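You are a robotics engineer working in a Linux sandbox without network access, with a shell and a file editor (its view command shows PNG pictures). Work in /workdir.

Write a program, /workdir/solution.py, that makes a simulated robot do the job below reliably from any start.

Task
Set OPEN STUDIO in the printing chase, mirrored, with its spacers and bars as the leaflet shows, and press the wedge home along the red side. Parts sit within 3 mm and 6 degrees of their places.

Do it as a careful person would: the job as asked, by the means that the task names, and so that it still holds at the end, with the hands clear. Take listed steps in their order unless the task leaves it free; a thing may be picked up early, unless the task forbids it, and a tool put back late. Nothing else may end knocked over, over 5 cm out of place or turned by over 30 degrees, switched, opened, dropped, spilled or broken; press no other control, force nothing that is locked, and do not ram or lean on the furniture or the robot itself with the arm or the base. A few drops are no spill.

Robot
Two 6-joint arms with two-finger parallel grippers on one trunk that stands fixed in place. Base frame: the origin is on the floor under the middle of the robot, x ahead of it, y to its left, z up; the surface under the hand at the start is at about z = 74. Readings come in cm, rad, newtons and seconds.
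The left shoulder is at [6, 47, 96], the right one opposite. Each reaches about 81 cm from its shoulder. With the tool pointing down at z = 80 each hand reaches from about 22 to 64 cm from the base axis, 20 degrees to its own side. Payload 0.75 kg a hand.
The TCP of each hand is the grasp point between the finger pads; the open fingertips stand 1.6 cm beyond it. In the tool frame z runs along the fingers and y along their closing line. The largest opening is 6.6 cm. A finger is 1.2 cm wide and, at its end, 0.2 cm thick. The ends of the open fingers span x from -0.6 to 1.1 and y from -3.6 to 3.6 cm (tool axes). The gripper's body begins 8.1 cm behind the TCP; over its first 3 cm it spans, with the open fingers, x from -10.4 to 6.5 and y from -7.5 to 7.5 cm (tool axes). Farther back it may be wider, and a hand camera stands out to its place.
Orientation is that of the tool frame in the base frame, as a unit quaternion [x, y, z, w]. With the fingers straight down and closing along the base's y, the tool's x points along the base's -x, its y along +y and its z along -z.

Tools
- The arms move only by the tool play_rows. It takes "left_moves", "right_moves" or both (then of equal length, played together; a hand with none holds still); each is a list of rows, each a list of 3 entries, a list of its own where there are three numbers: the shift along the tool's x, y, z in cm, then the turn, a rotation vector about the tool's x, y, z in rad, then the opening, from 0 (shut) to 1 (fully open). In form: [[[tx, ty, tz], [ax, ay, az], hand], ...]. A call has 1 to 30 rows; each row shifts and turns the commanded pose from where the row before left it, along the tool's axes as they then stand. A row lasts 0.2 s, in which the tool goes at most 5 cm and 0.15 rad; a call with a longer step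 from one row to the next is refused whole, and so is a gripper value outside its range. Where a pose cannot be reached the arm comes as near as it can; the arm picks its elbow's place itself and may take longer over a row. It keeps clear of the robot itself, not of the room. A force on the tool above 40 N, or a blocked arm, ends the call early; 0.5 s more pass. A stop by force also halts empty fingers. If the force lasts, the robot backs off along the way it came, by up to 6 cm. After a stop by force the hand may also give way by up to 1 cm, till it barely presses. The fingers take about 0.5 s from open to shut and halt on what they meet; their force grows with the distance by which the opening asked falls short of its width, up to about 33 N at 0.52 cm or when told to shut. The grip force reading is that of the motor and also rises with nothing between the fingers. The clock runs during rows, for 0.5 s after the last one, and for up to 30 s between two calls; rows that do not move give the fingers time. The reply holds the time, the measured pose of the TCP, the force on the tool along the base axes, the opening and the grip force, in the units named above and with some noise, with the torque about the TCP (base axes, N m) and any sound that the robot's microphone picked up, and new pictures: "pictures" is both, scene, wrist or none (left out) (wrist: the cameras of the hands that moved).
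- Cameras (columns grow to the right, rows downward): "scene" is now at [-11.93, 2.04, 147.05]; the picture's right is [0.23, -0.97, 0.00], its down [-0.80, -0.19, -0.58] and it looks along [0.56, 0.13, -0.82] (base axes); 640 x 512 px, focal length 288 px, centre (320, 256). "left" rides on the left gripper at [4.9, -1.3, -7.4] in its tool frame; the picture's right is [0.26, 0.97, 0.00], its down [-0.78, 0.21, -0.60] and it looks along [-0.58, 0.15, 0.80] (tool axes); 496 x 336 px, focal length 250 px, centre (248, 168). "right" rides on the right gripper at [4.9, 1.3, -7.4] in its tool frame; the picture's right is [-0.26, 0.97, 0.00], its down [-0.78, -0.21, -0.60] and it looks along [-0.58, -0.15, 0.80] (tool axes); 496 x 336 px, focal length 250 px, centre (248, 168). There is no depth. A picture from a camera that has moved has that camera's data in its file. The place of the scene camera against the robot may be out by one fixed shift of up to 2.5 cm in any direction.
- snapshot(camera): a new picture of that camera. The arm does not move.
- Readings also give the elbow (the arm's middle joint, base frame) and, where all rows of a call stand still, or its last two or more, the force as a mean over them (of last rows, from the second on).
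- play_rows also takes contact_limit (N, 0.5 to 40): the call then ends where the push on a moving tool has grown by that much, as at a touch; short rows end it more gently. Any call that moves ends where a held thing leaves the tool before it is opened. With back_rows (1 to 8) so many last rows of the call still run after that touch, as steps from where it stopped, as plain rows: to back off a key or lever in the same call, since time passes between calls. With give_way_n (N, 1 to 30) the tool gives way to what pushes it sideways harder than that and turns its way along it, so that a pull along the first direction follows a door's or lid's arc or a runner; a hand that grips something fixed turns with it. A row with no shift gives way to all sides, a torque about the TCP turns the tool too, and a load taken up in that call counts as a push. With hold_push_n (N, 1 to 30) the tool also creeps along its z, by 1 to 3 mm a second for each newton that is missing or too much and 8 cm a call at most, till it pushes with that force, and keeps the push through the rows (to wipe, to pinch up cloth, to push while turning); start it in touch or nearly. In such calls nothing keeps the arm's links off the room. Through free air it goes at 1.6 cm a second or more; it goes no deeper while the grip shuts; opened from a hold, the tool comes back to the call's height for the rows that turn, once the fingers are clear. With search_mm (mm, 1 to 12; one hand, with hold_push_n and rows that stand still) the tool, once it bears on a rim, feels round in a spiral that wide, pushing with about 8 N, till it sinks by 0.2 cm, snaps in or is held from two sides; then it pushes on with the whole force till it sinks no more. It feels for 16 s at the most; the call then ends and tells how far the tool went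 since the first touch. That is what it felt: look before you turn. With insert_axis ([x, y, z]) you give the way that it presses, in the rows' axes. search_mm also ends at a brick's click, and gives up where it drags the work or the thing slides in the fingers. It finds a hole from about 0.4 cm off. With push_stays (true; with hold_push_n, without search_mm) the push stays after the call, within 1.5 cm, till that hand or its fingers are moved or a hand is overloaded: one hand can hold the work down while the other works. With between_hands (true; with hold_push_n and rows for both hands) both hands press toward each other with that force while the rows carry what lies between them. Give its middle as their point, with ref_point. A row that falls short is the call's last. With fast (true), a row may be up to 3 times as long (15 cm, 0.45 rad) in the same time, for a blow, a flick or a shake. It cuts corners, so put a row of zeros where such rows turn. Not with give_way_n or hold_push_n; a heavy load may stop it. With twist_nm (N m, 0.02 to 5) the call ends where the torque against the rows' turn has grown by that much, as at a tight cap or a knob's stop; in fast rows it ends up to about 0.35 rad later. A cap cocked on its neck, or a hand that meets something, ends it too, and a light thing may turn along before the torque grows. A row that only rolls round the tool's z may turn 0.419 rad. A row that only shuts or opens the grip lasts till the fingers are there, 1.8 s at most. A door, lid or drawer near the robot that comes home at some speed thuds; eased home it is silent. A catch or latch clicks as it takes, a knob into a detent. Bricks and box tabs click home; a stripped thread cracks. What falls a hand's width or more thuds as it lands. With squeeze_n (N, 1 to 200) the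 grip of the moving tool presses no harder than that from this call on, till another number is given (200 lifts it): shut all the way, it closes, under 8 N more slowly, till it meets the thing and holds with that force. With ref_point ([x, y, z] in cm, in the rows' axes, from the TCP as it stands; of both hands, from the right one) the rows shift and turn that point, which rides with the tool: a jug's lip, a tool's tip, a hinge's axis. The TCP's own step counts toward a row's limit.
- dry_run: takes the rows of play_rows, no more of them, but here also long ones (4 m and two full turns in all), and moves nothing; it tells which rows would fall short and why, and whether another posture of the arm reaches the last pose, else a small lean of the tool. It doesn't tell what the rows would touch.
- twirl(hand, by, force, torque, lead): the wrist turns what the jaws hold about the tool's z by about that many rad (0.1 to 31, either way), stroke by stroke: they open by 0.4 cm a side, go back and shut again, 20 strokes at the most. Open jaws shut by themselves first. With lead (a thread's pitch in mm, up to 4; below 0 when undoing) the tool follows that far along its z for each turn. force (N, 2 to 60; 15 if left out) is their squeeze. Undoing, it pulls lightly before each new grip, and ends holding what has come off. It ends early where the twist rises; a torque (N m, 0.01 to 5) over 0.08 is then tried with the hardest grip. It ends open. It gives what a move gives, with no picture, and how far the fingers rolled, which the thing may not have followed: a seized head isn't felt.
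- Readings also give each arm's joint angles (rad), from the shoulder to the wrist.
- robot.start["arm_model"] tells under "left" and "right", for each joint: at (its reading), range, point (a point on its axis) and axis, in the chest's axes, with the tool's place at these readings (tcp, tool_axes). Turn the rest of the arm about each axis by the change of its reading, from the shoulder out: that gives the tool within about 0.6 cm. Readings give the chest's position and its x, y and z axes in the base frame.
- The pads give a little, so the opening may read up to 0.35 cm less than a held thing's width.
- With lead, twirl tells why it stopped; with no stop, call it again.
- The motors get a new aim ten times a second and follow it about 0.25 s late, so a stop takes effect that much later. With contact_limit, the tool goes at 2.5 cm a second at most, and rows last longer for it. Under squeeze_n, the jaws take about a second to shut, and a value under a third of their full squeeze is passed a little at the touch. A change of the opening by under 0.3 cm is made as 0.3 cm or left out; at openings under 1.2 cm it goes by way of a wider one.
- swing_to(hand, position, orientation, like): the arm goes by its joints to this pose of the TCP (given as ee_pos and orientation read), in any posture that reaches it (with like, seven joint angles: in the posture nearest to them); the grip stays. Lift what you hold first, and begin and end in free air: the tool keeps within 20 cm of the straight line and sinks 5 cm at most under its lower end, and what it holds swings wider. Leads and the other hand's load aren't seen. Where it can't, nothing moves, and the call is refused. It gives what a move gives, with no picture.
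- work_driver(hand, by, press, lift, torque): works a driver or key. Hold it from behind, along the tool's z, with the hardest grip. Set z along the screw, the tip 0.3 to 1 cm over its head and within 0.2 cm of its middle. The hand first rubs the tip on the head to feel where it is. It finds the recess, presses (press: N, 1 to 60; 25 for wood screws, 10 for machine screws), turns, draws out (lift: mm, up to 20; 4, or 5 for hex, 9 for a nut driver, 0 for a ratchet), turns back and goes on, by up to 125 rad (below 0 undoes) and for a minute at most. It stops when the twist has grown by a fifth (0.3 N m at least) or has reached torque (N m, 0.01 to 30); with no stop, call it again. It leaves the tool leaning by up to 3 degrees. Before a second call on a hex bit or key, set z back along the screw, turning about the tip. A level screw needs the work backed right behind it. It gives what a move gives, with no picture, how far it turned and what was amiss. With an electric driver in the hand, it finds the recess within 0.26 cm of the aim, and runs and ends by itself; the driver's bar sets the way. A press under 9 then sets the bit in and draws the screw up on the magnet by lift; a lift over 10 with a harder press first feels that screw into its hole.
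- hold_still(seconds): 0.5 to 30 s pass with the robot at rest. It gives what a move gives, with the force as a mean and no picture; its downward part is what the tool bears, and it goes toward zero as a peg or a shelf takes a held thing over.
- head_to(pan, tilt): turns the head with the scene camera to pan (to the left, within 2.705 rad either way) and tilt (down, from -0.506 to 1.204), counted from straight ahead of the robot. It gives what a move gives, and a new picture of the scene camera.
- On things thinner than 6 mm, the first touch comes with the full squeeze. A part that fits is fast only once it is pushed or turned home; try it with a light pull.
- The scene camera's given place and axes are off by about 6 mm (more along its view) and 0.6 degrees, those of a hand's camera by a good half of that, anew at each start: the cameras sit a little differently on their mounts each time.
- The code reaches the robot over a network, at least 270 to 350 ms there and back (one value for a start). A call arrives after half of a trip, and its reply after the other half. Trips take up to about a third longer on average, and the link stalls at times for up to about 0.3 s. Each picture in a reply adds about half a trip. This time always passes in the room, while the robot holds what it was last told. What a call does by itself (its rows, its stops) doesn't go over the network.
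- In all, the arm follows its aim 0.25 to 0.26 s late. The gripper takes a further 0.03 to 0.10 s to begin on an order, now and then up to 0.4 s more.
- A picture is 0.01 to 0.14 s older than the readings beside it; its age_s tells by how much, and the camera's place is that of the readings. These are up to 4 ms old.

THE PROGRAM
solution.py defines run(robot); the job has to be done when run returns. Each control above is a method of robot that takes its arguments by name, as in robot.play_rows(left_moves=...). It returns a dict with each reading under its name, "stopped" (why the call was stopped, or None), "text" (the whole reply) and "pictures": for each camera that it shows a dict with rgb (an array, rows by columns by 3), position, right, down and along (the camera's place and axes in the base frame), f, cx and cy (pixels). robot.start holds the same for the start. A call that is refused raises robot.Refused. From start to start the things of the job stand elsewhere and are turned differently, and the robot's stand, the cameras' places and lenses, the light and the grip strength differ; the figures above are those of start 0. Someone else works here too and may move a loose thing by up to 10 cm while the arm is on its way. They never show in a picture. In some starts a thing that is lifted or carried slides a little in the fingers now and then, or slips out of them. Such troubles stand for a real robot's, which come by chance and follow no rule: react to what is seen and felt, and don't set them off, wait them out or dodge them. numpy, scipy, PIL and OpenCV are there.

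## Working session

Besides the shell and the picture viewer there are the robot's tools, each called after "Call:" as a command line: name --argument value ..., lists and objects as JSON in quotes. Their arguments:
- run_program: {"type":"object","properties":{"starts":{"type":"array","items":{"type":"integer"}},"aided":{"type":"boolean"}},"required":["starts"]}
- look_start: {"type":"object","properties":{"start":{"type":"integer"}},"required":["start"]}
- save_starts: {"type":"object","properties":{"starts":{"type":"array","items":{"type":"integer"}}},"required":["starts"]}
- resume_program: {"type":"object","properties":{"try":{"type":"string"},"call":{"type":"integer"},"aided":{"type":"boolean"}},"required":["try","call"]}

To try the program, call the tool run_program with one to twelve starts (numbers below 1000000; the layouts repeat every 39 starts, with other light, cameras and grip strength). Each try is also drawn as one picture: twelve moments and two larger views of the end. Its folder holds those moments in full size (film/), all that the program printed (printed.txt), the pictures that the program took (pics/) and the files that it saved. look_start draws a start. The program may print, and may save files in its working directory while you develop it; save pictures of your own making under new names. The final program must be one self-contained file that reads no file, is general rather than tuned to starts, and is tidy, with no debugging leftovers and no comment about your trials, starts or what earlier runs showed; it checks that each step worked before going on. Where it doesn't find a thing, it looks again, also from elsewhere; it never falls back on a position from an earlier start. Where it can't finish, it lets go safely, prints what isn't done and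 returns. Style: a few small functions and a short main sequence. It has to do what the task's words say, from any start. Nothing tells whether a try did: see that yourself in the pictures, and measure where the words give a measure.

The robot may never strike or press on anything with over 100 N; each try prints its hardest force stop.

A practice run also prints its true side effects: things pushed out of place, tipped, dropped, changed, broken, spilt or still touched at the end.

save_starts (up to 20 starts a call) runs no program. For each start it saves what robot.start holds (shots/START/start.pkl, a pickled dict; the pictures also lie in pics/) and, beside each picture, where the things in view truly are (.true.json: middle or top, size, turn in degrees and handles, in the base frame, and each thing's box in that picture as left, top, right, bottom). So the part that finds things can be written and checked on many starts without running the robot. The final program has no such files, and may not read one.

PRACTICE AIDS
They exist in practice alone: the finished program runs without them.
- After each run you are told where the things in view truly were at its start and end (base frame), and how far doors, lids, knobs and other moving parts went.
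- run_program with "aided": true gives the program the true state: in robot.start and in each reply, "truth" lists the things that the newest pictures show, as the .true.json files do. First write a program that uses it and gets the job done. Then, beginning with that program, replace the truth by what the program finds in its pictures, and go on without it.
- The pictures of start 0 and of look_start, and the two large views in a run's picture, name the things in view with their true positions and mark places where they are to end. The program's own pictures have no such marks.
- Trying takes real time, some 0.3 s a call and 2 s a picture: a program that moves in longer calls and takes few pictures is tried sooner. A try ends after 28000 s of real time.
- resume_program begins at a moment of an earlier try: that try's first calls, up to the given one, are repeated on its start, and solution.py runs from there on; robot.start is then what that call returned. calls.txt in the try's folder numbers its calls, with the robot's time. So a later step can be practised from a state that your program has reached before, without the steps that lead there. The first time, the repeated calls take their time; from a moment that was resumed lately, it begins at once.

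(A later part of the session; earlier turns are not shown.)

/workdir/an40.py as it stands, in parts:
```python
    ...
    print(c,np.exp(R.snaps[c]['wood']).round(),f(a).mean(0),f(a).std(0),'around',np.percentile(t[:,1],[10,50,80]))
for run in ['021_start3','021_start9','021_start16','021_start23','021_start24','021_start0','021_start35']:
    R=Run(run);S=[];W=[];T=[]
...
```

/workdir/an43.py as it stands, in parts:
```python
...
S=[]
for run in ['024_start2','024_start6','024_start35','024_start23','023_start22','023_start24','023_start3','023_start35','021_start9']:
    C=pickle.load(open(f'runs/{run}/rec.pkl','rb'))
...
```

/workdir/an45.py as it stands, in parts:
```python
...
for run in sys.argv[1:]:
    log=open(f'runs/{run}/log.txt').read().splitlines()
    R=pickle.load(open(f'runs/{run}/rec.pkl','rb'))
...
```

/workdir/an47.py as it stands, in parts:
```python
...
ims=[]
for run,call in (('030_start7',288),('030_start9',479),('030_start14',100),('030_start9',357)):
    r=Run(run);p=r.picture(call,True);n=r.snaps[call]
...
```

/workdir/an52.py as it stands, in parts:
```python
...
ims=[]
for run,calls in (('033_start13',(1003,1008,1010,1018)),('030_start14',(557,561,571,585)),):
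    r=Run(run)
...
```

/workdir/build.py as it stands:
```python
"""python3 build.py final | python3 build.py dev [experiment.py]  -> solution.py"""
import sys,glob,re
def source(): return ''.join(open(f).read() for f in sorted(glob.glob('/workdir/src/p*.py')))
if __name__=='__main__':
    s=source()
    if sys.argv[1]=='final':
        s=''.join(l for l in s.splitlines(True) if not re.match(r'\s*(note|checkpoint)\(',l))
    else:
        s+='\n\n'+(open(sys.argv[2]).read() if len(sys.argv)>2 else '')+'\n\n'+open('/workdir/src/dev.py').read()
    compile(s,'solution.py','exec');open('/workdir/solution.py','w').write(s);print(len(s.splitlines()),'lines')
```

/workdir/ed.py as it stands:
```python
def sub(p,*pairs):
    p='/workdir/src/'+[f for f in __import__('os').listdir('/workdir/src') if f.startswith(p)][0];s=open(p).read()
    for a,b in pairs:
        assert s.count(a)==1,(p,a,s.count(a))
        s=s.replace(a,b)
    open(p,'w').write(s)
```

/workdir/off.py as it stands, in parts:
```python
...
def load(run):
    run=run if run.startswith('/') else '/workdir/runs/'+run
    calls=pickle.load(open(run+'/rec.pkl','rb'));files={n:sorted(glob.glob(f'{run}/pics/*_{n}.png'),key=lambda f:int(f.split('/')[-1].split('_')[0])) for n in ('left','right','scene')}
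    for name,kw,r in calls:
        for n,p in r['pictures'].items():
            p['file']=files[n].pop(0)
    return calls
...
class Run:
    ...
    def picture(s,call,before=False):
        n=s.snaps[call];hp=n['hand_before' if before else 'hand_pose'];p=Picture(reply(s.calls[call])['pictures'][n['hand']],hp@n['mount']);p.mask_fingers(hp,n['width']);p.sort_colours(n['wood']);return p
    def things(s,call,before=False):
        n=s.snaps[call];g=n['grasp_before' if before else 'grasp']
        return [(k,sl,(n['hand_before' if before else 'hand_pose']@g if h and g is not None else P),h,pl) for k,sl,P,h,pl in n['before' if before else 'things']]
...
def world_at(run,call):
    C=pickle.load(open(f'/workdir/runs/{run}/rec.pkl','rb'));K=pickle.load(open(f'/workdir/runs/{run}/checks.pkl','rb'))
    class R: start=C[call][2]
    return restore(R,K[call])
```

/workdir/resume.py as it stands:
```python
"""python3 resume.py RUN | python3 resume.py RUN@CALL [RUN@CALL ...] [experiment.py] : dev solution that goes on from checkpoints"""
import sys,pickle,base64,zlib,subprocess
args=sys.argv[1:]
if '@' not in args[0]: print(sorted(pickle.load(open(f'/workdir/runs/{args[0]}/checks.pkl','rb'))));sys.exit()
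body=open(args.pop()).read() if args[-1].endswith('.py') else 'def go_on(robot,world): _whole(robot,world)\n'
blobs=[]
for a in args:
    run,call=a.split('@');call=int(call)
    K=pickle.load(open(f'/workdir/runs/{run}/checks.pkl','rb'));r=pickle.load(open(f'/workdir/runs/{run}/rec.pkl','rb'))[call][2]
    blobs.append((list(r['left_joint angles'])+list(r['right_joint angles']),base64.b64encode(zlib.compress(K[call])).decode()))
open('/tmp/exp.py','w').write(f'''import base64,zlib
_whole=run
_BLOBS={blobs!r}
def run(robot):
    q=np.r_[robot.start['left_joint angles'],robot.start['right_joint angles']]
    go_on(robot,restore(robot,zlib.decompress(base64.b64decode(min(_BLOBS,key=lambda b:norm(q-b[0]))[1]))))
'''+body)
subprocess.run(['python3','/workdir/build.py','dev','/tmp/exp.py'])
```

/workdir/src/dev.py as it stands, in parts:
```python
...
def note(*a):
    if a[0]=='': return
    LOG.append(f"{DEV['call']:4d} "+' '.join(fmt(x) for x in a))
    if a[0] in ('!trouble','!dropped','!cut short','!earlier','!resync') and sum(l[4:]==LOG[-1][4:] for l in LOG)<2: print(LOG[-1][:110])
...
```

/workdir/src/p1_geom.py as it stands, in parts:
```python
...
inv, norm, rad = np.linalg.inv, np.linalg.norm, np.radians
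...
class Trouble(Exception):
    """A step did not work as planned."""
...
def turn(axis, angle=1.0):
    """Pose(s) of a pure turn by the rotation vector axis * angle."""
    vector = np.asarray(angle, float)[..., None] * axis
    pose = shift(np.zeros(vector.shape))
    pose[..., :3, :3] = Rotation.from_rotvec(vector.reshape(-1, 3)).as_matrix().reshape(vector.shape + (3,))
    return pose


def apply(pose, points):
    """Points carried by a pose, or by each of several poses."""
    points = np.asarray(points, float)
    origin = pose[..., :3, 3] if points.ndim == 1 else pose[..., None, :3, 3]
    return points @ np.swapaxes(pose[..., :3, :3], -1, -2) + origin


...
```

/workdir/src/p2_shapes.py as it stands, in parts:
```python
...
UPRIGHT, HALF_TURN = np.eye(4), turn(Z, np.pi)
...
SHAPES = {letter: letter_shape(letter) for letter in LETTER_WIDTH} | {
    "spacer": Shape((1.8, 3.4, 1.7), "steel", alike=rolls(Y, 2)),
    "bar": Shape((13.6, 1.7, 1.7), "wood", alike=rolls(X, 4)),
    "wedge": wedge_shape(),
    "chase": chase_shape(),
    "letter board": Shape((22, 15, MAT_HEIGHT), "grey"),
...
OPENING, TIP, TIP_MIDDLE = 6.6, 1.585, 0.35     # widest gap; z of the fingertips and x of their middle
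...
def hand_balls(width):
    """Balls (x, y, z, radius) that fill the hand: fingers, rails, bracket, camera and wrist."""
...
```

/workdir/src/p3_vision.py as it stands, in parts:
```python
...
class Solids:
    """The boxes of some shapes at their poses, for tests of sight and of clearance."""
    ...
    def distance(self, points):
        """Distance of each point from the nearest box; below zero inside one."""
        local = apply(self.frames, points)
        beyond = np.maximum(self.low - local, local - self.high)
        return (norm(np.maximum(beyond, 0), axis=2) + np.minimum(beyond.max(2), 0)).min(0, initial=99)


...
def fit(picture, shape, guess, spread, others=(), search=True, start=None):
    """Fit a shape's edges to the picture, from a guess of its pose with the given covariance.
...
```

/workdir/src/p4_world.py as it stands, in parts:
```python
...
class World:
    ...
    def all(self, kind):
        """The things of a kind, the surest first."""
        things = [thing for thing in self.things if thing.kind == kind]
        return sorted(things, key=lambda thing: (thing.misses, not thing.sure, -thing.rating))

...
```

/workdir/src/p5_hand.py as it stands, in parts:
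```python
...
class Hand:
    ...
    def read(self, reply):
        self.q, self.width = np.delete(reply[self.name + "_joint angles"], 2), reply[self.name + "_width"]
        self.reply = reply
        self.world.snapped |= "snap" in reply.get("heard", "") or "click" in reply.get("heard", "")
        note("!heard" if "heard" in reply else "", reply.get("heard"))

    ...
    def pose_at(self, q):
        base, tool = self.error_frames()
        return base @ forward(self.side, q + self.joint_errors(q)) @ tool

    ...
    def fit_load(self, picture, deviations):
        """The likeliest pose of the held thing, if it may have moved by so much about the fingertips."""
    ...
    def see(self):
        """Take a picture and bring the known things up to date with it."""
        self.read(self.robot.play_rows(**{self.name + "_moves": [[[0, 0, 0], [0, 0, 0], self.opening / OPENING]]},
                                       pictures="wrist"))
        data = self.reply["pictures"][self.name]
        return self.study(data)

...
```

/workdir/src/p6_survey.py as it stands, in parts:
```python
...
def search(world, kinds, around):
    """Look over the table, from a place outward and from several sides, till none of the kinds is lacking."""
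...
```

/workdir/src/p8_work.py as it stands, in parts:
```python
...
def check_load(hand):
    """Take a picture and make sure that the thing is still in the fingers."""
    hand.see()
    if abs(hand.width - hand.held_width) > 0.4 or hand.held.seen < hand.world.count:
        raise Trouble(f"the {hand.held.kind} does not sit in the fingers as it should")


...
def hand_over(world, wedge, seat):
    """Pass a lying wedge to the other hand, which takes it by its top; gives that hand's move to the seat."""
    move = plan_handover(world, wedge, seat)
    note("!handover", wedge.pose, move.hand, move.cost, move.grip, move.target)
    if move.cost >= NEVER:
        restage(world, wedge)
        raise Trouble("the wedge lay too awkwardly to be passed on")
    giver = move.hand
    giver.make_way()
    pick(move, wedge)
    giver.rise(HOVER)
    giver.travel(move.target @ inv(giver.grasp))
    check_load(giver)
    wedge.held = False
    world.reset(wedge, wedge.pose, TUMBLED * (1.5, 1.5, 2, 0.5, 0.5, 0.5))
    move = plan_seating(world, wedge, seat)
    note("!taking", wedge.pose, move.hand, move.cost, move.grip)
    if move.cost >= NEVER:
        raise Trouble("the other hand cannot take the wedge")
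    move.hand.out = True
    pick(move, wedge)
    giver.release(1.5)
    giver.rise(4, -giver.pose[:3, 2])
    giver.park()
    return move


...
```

View /workdir/v/a.png

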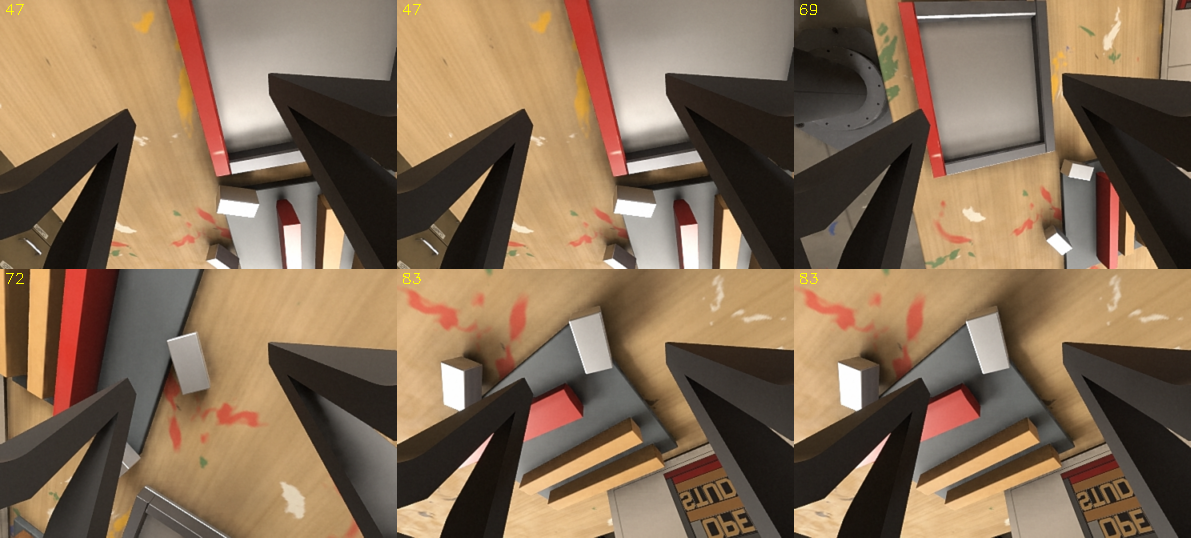

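```bash
cd /workdir && export OMP_NUM_THREADS=1 && cat > an53.py <<'E'
from off import *
w=world_at('030_start14',80);C=pickle.load(open('runs/030_start14/rec.pkl','rb'));h=w.hands[1]
wd=w.all('wedge')[0];S=Solids([(wd.shape,wd.pose)])
Q=[np.delete(C[k][2]['right_joint angles'],2) for k in range(72,84)]
for k in range(len(Q)-1):
    b=hand_balls(6.6 if k>7 or k==0 else 3.5);P=h.pose_at(np.linspace(Q[k],Q[k+1],12))
    print(73+k,np.round(min((S.distance(apply(p,b[:,:3]))-b[:,3]).min() for p in P),1),end='; ')
print()
for run,sign in (('020_start32',1),('021_start16',1),('021_start9',1),('024_start0',1),('024_start1',1),('024_start23',1),('024_start35',1),('030_start16',1),('030_start4',1),('030_start9',1),('034_start14',-1)):
    r=Run(run);L=open(f'runs/{run}/log.txt').read().splitlines()
    hs=[int(l[:4]) for l in L if '!handover' in l];end=[l for l in L if '!set wedge' in l]
    print(run,hs,[e[e.find('true'):][:28] for e in end])
    if not end: continue
    out=[]
    for call in r.snaps:
        if call>int(end[0][:4]): break
        T=r.things(call);W=[t for t in T if t[0]=='wedge']
        if not W: continue
        P=W[0][2]
        if not any(l.startswith(f'{call:4d} ') and ('absorb wedge' in l or 'load wedge' in l) for l in L): continue
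        p=r.picture(call);others=[(SHAPES[t[0]],t[2]) for t in T if t is not W[0]];sh=SHAPES['wedge']
        sp=np.diag([.2,.2,.2,.03,.03,.03])**2
        a=fit(p,sh,P,sp,others,search=False);b=fit(p,sh,P@turn(X,np.pi),sp,others,search=False)
        out.append(f"{call}{'H' if W[0][3] else ''} d{norm(p.eye-P[:3,3]):.0f} {a.score:.2f}/{b.score:.2f}")
    print('   ',' | '.join(out[-9:]))
E
python3 an53.py
```

```text
73 4.4; 74 5.3; 75 4.9; 76 4.9; 77 4.8; 78 4.8; 79 4.8; 80 4.8; 81 2.8; 82 3.9; 83 4.7; 
020_start32 [39, 42] ['true(-0.1,-0.2,0.2 y0 t0) ch']
    27 d27 0.67/0.80 | 29 d32 1.00/0.99 | 39 d32 0.81/0.85 | 42 d16 0.86/0.80 | 45 d15 0.83/0.77 | 52H d12 0.86/0.68 | 55 d14 0.91/0.65 | 71H d11 0.99/0.65 | 84 d17 0.95/0.66
021_start16 [632] ['true(0.0,-0.2,0.2 y0 t0) ch[']
    605 d37 0.85/0.69 | 618 d37 0.84/0.71 | 620 d37 0.86/0.66 | 632 d38 0.82/0.74 | 635 d15 0.86/0.77 | 645H d12 0.79/0.59 | 649 d15 0.98/0.59 | 664H d11 0.94/0.68 | 679 d17 0.99/0.64
021_start9 [565] ['true(0.0,-0.2,0.2 y0 t0) ch[']
    454 d36 0.89/0.76 | 462 d36 0.88/0.81 | 486 d36 0.88/0.80 | 509 d25 0.79/0.68 | 567 d15 0.86/0.70 | 576H d12 0.87/0.64 | 579 d13 0.95/0.55 | 593H d10 0.99/0.60 | 609 d16 0.98/0.64
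024_start0 [601, 604, 642] ['true(0.0,-0.2,0.2 y0 t0) ch[']
    624 d14 0.93/0.64 | 636 d9 0.78/0.66 | 642 d16 0.83/0.85 | 644 d15 0.87/0.79 | 655H d13 0.84/0.64 | 658 d14 0.97/0.60 | 671H d11 0.98/0.77 | 683 d17 0.98/0.68 | 685 d20 0.95/0.52
024_start1 [532] ['true(0.0,-0.3,0.2 y0 t0) ch[']
    518 d36 0.85/0.61 | 520 d35 0.99/0.77 | 532 d35 0.97/0.69 | 535 d15 0.86/0.79 | 547H d12 0.88/0.68 | 550 d14 0.95/0.61 | 562H d11 0.98/0.62 | 573 d16 0.95/0.69 | 575 d20 0.94/0.49
024_start23 [556] ['true(0.0,-0.3,0.2 y-1 t0) ch']
    541 d28 0.71/0.55 | 545 d28 0.86/0.76 | 556 d29 0.87/0.80 | 560 d15 0.88/0.77 | 569H d12 0.87/0.71 | 572 d13 0.98/0.68 | 585H d10 1.00/0.66 | 598 d16 0.96/0.64 | 600 d20 0.95/0.42
024_start35 [562] ['true(-0.0,-0.2,0.2 y1 t0) ch']
    571H d9 0.77/0.67 | 574 d14 0.94/0.64 | 585H d11 1.00/0.68 | 595H d11 1.00/0.71 | 601 d16 0.94/0.74 | 603 d14 0.99/0.77 | 610H d11 0.99/0.69 | 619 d17 0.96/0.69 | 621 d20 1.00/0.49
030_start16 [582, 584] ['true(-0.0,-0.3,0.2 y0 t0) ch']
    540 d21 0.61/0.83 | 542 d21 0.62/0.79 | 584 d15 0.88/0.82 | 587 d15 0.87/0.75 | 597H d12 0.82/0.59 | 600 d15 0.91/0.53 | 618H d11 0.98/0.60 | 634 d17 0.99/0.58 | 636 d20 0.93/0.49
030_start4 [526] ['true(0.0,-0.3,0.2 y0 t0) ch[']
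    486 d39 0.89/0.58 | 490 d17 0.74/0.79 | 514 d44 0.83/0.61 | 528 d16 0.87/0.79 | 537H d13 0.84/0.64 | 540 d14 0.94/0.56 | 553H d10 0.85/0.57 | 562 d16 0.95/0.65 | 564 d20 0.90/0.47
030_start9 [672, 700, 702] ['true(-0.4,-0.1,0.7 y0 t5) ch', 'true(0.1,-0.1,0.2 y0 t0) ch[']
    689 d13 0.92/0.67 | 694 d12 0.74/0.85 | 700 d17 0.81/0.87 | 702 d15 0.84/0.77 | 705 d15 0.87/0.79 | 712H d12 0.85/0.67 | 715 d14 0.98/0.60 | 729H d10 1.00/0.70 | 741 d16 0.86/0.53
034_start14 [187, 301, 313, 322, 332, 342, 352, 362, 372, 382] ['true(0.3,-0.1,0.7 y-1 t175) ', 'true(-0.1,-0.1,0.0 y0 t180) ']
    187 d24 0.06/0.06 | 189 d15 0.80/0.75 | 201H d12 0.73/0.88 | 203 d14 0.98/0.92 | 215H d10 0.88/0.64 | 227 d16 0.88/0.73
```

```bash
cd /workdir && export OMP_NUM_THREADS=1 && cat > an54.py <<'E'
from off import *
from types import SimpleNamespace as NS
for run,calls in (('020_start32',[52]),('021_start16',[645]),('021_start9',[576]),('024_start0',[655]),('024_start1',[547]),('024_start23',[569]),('024_start35',[571]),('030_start16',[597]),('030_start4',[537]),('030_start9',[712]),('034_start14',[201])):
    r=Run(run)
    for call in calls:
        n=r.snaps[call];p=r.picture(call,True);out=[]
        for g in (n['grasp_before'],n['grasp']):
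          for flip in (UPRIGHT,turn(X,np.pi)):
            h=NS(pose=n['hand_before'],grasp=g@flip,held=NS(shape=SHAPES['wedge']))
            out.append(Hand.fit_load(h,p,(0.1, 0.04, 0.08, 0.015, 0.01, 0.02)).score)
        print(run,np.round(out,2))
E
python3 an54.py
```

```text
020_start32 [0.86 0.69 0.86 0.69]
021_start16 [0.81 0.66 0.81 0.64]
021_start9 [0.87 0.68 0.87 0.69]
024_start0 [0.85 0.67 0.85 0.67]
024_start1 [0.86 0.71 0.88 0.71]
024_start23 [0.87 0.72 0.87 0.72]
024_start35 [0.77 0.6  0.77 0.64]
030_start16 [0.82 0.61 0.82 0.65]
030_start4 [0.85 0.65 0.85 0.67]
030_start9 [0.86 0.67 0.85 0.66]
034_start14 [0.75 0.86 0.75 0.86]
```

```bash
cd /workdir && python3 - <<'E'
from ed import sub
sub('p5',
("""    def fit_load(self, picture, deviations):
        \"\"\"The likeliest pose of the held thing, if it may have moved by so much about the fingertips.\"\"\"
        pose, arm = self.pose @ self.grasp, self.grasp[:3, 3] - (TIP_MIDDLE, 0, TIP)
""","""    def fit_load(self, picture, grasp, deviations=(0.1, 0.04, 0.08, 0.015, 0.01, 0.02)):
        \"\"\"The likeliest pose of the held thing, if it may have moved by so much about the fingertips.\"\"\"
        pose, arm = self.pose @ grasp, grasp[:3, 3] - (TIP_MIDDLE, 0, TIP)
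"""),
("self.fit_load(picture, (0.1, 0.04, 0.08, 0.015, 0.01, 0.02))","self.fit_load(picture, self.grasp)"),
("self.fit_load(picture, (0.45,","self.fit_load(picture, self.grasp, (0.45,"))
sub('p8',
("""    hand.see()
    if abs(hand.width - hand.held_width) > 0.4 or hand.held.seen < hand.world.count:
        raise Trouble(f"the {hand.held.kind} does not sit in the fingers as it should")
""","""    picture = hand.see()
    if abs(hand.width - hand.held_width) > 0.4 or hand.held.seen < hand.world.count:
        raise Trouble(f"the {hand.held.kind} does not sit in the fingers as it should")
    return picture


def check_foot(hand, picture):
    \"\"\"Make sure which side of a wedge is its narrow foot; that shows best while it is held by one end.\"\"\"
    reversed_grasp, hand.held.detail = hand.grasp @ turn(X, np.pi), np.inf
    note("!foot", hand.fit_load(picture, hand.grasp).score, hand.fit_load(picture, reversed_grasp).score)
    if hand.fit_load(picture, reversed_grasp).score > hand.fit_load(picture, hand.grasp).score + 0.03:
        hand.grasp = reversed_grasp
        raise Trouble("the wedge has its foot on the other side")
"""),
("""    check_load(giver)
""","""    check_foot(giver, check_load(giver))
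"""))
E
python3 resume.py 034_start14; python3 resume.py 034_start14@187; grep -c . runs/034_start14/calls.txt
```

```text
[0, 9, 29, 34, 51, 65, 84, 108, 141, 168, 183, 185, 187, 229, 245, 276, 287, 289, 301, 313, 317, 322, 327, 332, 337, 342, 347, 352, 357, 362, 367, 372, 377, 382]
2290 lines
970
```

Call:
resume_program --try "034_start14" --call 744 --aided true

```text
start 14: the program ran to its end; ended at 1962 s after 119 calls; force stops 0; side effects: none; picture: runs/035_start14/film.png
truly, at the start (base frame, cm): printing chase middle [52.2, -6.0, 74.8], turned -90.0 degrees; metal spacer middle [46.2, -17.3, 75.6], turned -112.0 degrees; letter o block middle [55.9, 17.0, 76.0], turned -90.0 degrees; letter p block middle [40.3, 7.5, 75.2], turned 82.0 degrees; letter e block middle [65.5, 20.5, 75.2], turned -94.0 degrees; letter n block middle [39.2, 29.0, 75.2], turned 56.0 degrees; metal spacer middle [43.1, -26.8, 75.3], turned 38.0 degrees; spacing bar middle [58.4, -25.7, 75.6], turned -90.0 degrees; letter s block middle [48.5, 21.7, 76.0], turned -90.0 degrees; letter t block middle [55.9, 6.9, 76.0], turned -90.0 degrees; letter u block middle [43.0, 13.5, 75.6], turned -123.0 degrees; letter d block middle [56.4, 33.8, 75.2], turned 16.0 degrees; letter i block middle [60.6, 21.0, 75.2], turned -173.0 degrees; letter o block middle [50.7, 11.6, 76.0], turned -2.0 degrees; spacing bar middle [54.3, -25.7, 75.6], turned -90.0 degrees; locking wedge middle [50.3, -25.7, 76.1], turned -90.0 degrees
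truly, at the end (base frame, cm): printing chase middle [51.7, -5.5, 74.8], turned -90.0 degrees; metal spacer middle [55.8, 0.4, 75.2], turned -90.0 degrees; letter o block middle [50.7, -0.1, 75.6], turned -90.0 degrees; letter p block middle [55.8, -6.7, 75.6], turned -90.0 degrees; letter e block middle [55.8, -4.5, 75.6], turned -90.0 degrees; letter n block middle [55.8, -2.0, 75.6], turned -90.0 degrees; metal spacer middle [55.8, -11.5, 75.2], turned -90.0 degrees; spacing bar middle [48.2, -5.5, 75.2], turned -90.0 degrees; letter s block middle [50.7, -11.3, 75.6], turned -90.0 degrees; letter t block middle [50.7, -9.0, 75.6], turned -90.0 degrees; letter u block middle [50.7, -6.6, 75.6], turned -90.0 degrees; letter d block middle [50.7, -4.1, 75.6], turned -90.0 degrees; letter i block middle [50.7, -2.1, 75.6], turned -90.0 degrees; letter o block middle [55.8, -9.3, 75.6], turned -90.0 degrees; spacing bar middle [53.3, -5.6, 75.2], turned 90.0 degrees; locking wedge middle [46.6, -5.5, 75.8], turned 90.0 degrees
  12 !trouble the wedge has its foot on the other side
calls 120 pics 19 real 332s cpu 15s clock 1962
```

```bash
cd /workdir && grep '!' runs/035_start14/log.txt | cut -c1-170
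```

```text
   0 !handover (47.62,-29.49,75.67 y-100.3 t97.0) right 2.50 (4.15,1.58,0.00 y-0.0 t90.0) (33.00,8.47,78.50 y-175.3 t35.0)
  12 !foot 0.71 0.83
  12 !trouble the wedge has its foot on the other side
  21 !handover (34.05,-25.15,74.83 y-45.2 t89.1) right 2.17 (-4.36,-1.62,0.00 y172.5 t90.0) (33.00,8.47,78.50 y14.8 t35.0)
  33 !foot 0.87 0.64
  33 !taking (33.35,8.70,78.89 y14.8 t33.7) left 0.80 (0.75,0.00,1.89 y180.0 t165.0)
  66 !examine wedge#20 0.94 0.95 [-0.05  0.02  0.13 -0.   -0.    0.  ]
  66 !set wedge#20 left 0.80 [ 0.04 -0.12  0.06  0.   -0.   -0.  ] True true(-0.1,-0.1,0.2 y0 t0) ch[36.3, -6.3]-90
  74 !heard snap
  74 !press 12 (0.22,-4.96,2.46 y0.3 t164.5) [-4.0, 8.4, 12.8]
  80 !examine wedge#20 0.85 0.96 [-0.07  0.06  0.04 -0.    0.    0.  ]
  80 !pressed [ 0.   -0.17  0.02 -0.   -0.    0.  ] True true(-0.1,-0.1,0.1 y0 t0) ch[36.3, -6.3]-90
  82 !chase (36.44,-7.57,74.81 y-91.6 t0.2) (51.92,-7.78,74.80 y-91.2 t0.2)
 104 !chase (50.08,-6.99,74.80 y-91.4 t0.2) (51.92,-7.78,74.80 y-91.2 t0.2)
 117 !chase (51.84,-7.17,74.80 y-91.4 t0.2) (51.92,-7.78,74.80 y-91.2 t0.2)
```

```bash
cd /workdir && python3 build.py dev && cat > res.py <<'E'
"""res.py PREFIX : judge runs from the last truth (aided) and summarise the log"""
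import sys,glob,re,collections
for d in sorted(glob.glob(f'/workdir/runs/{sys.argv[1]}_*'),key=lambda d:int(d.split('start')[-1])):
    L=open(d+'/log.txt').read().splitlines()
    c=collections.Counter(re.sub(r'^ *\d+ ','',l)[:70] if 'trouble' in l else l.split()[1] for l in L if re.search(r'!(trouble|dropped|cut|earlier|resync|drag|stage|handover|foot)',l))
    print(d.split('/')[-1],dict(c))
E
```

```text
2283 lines
```

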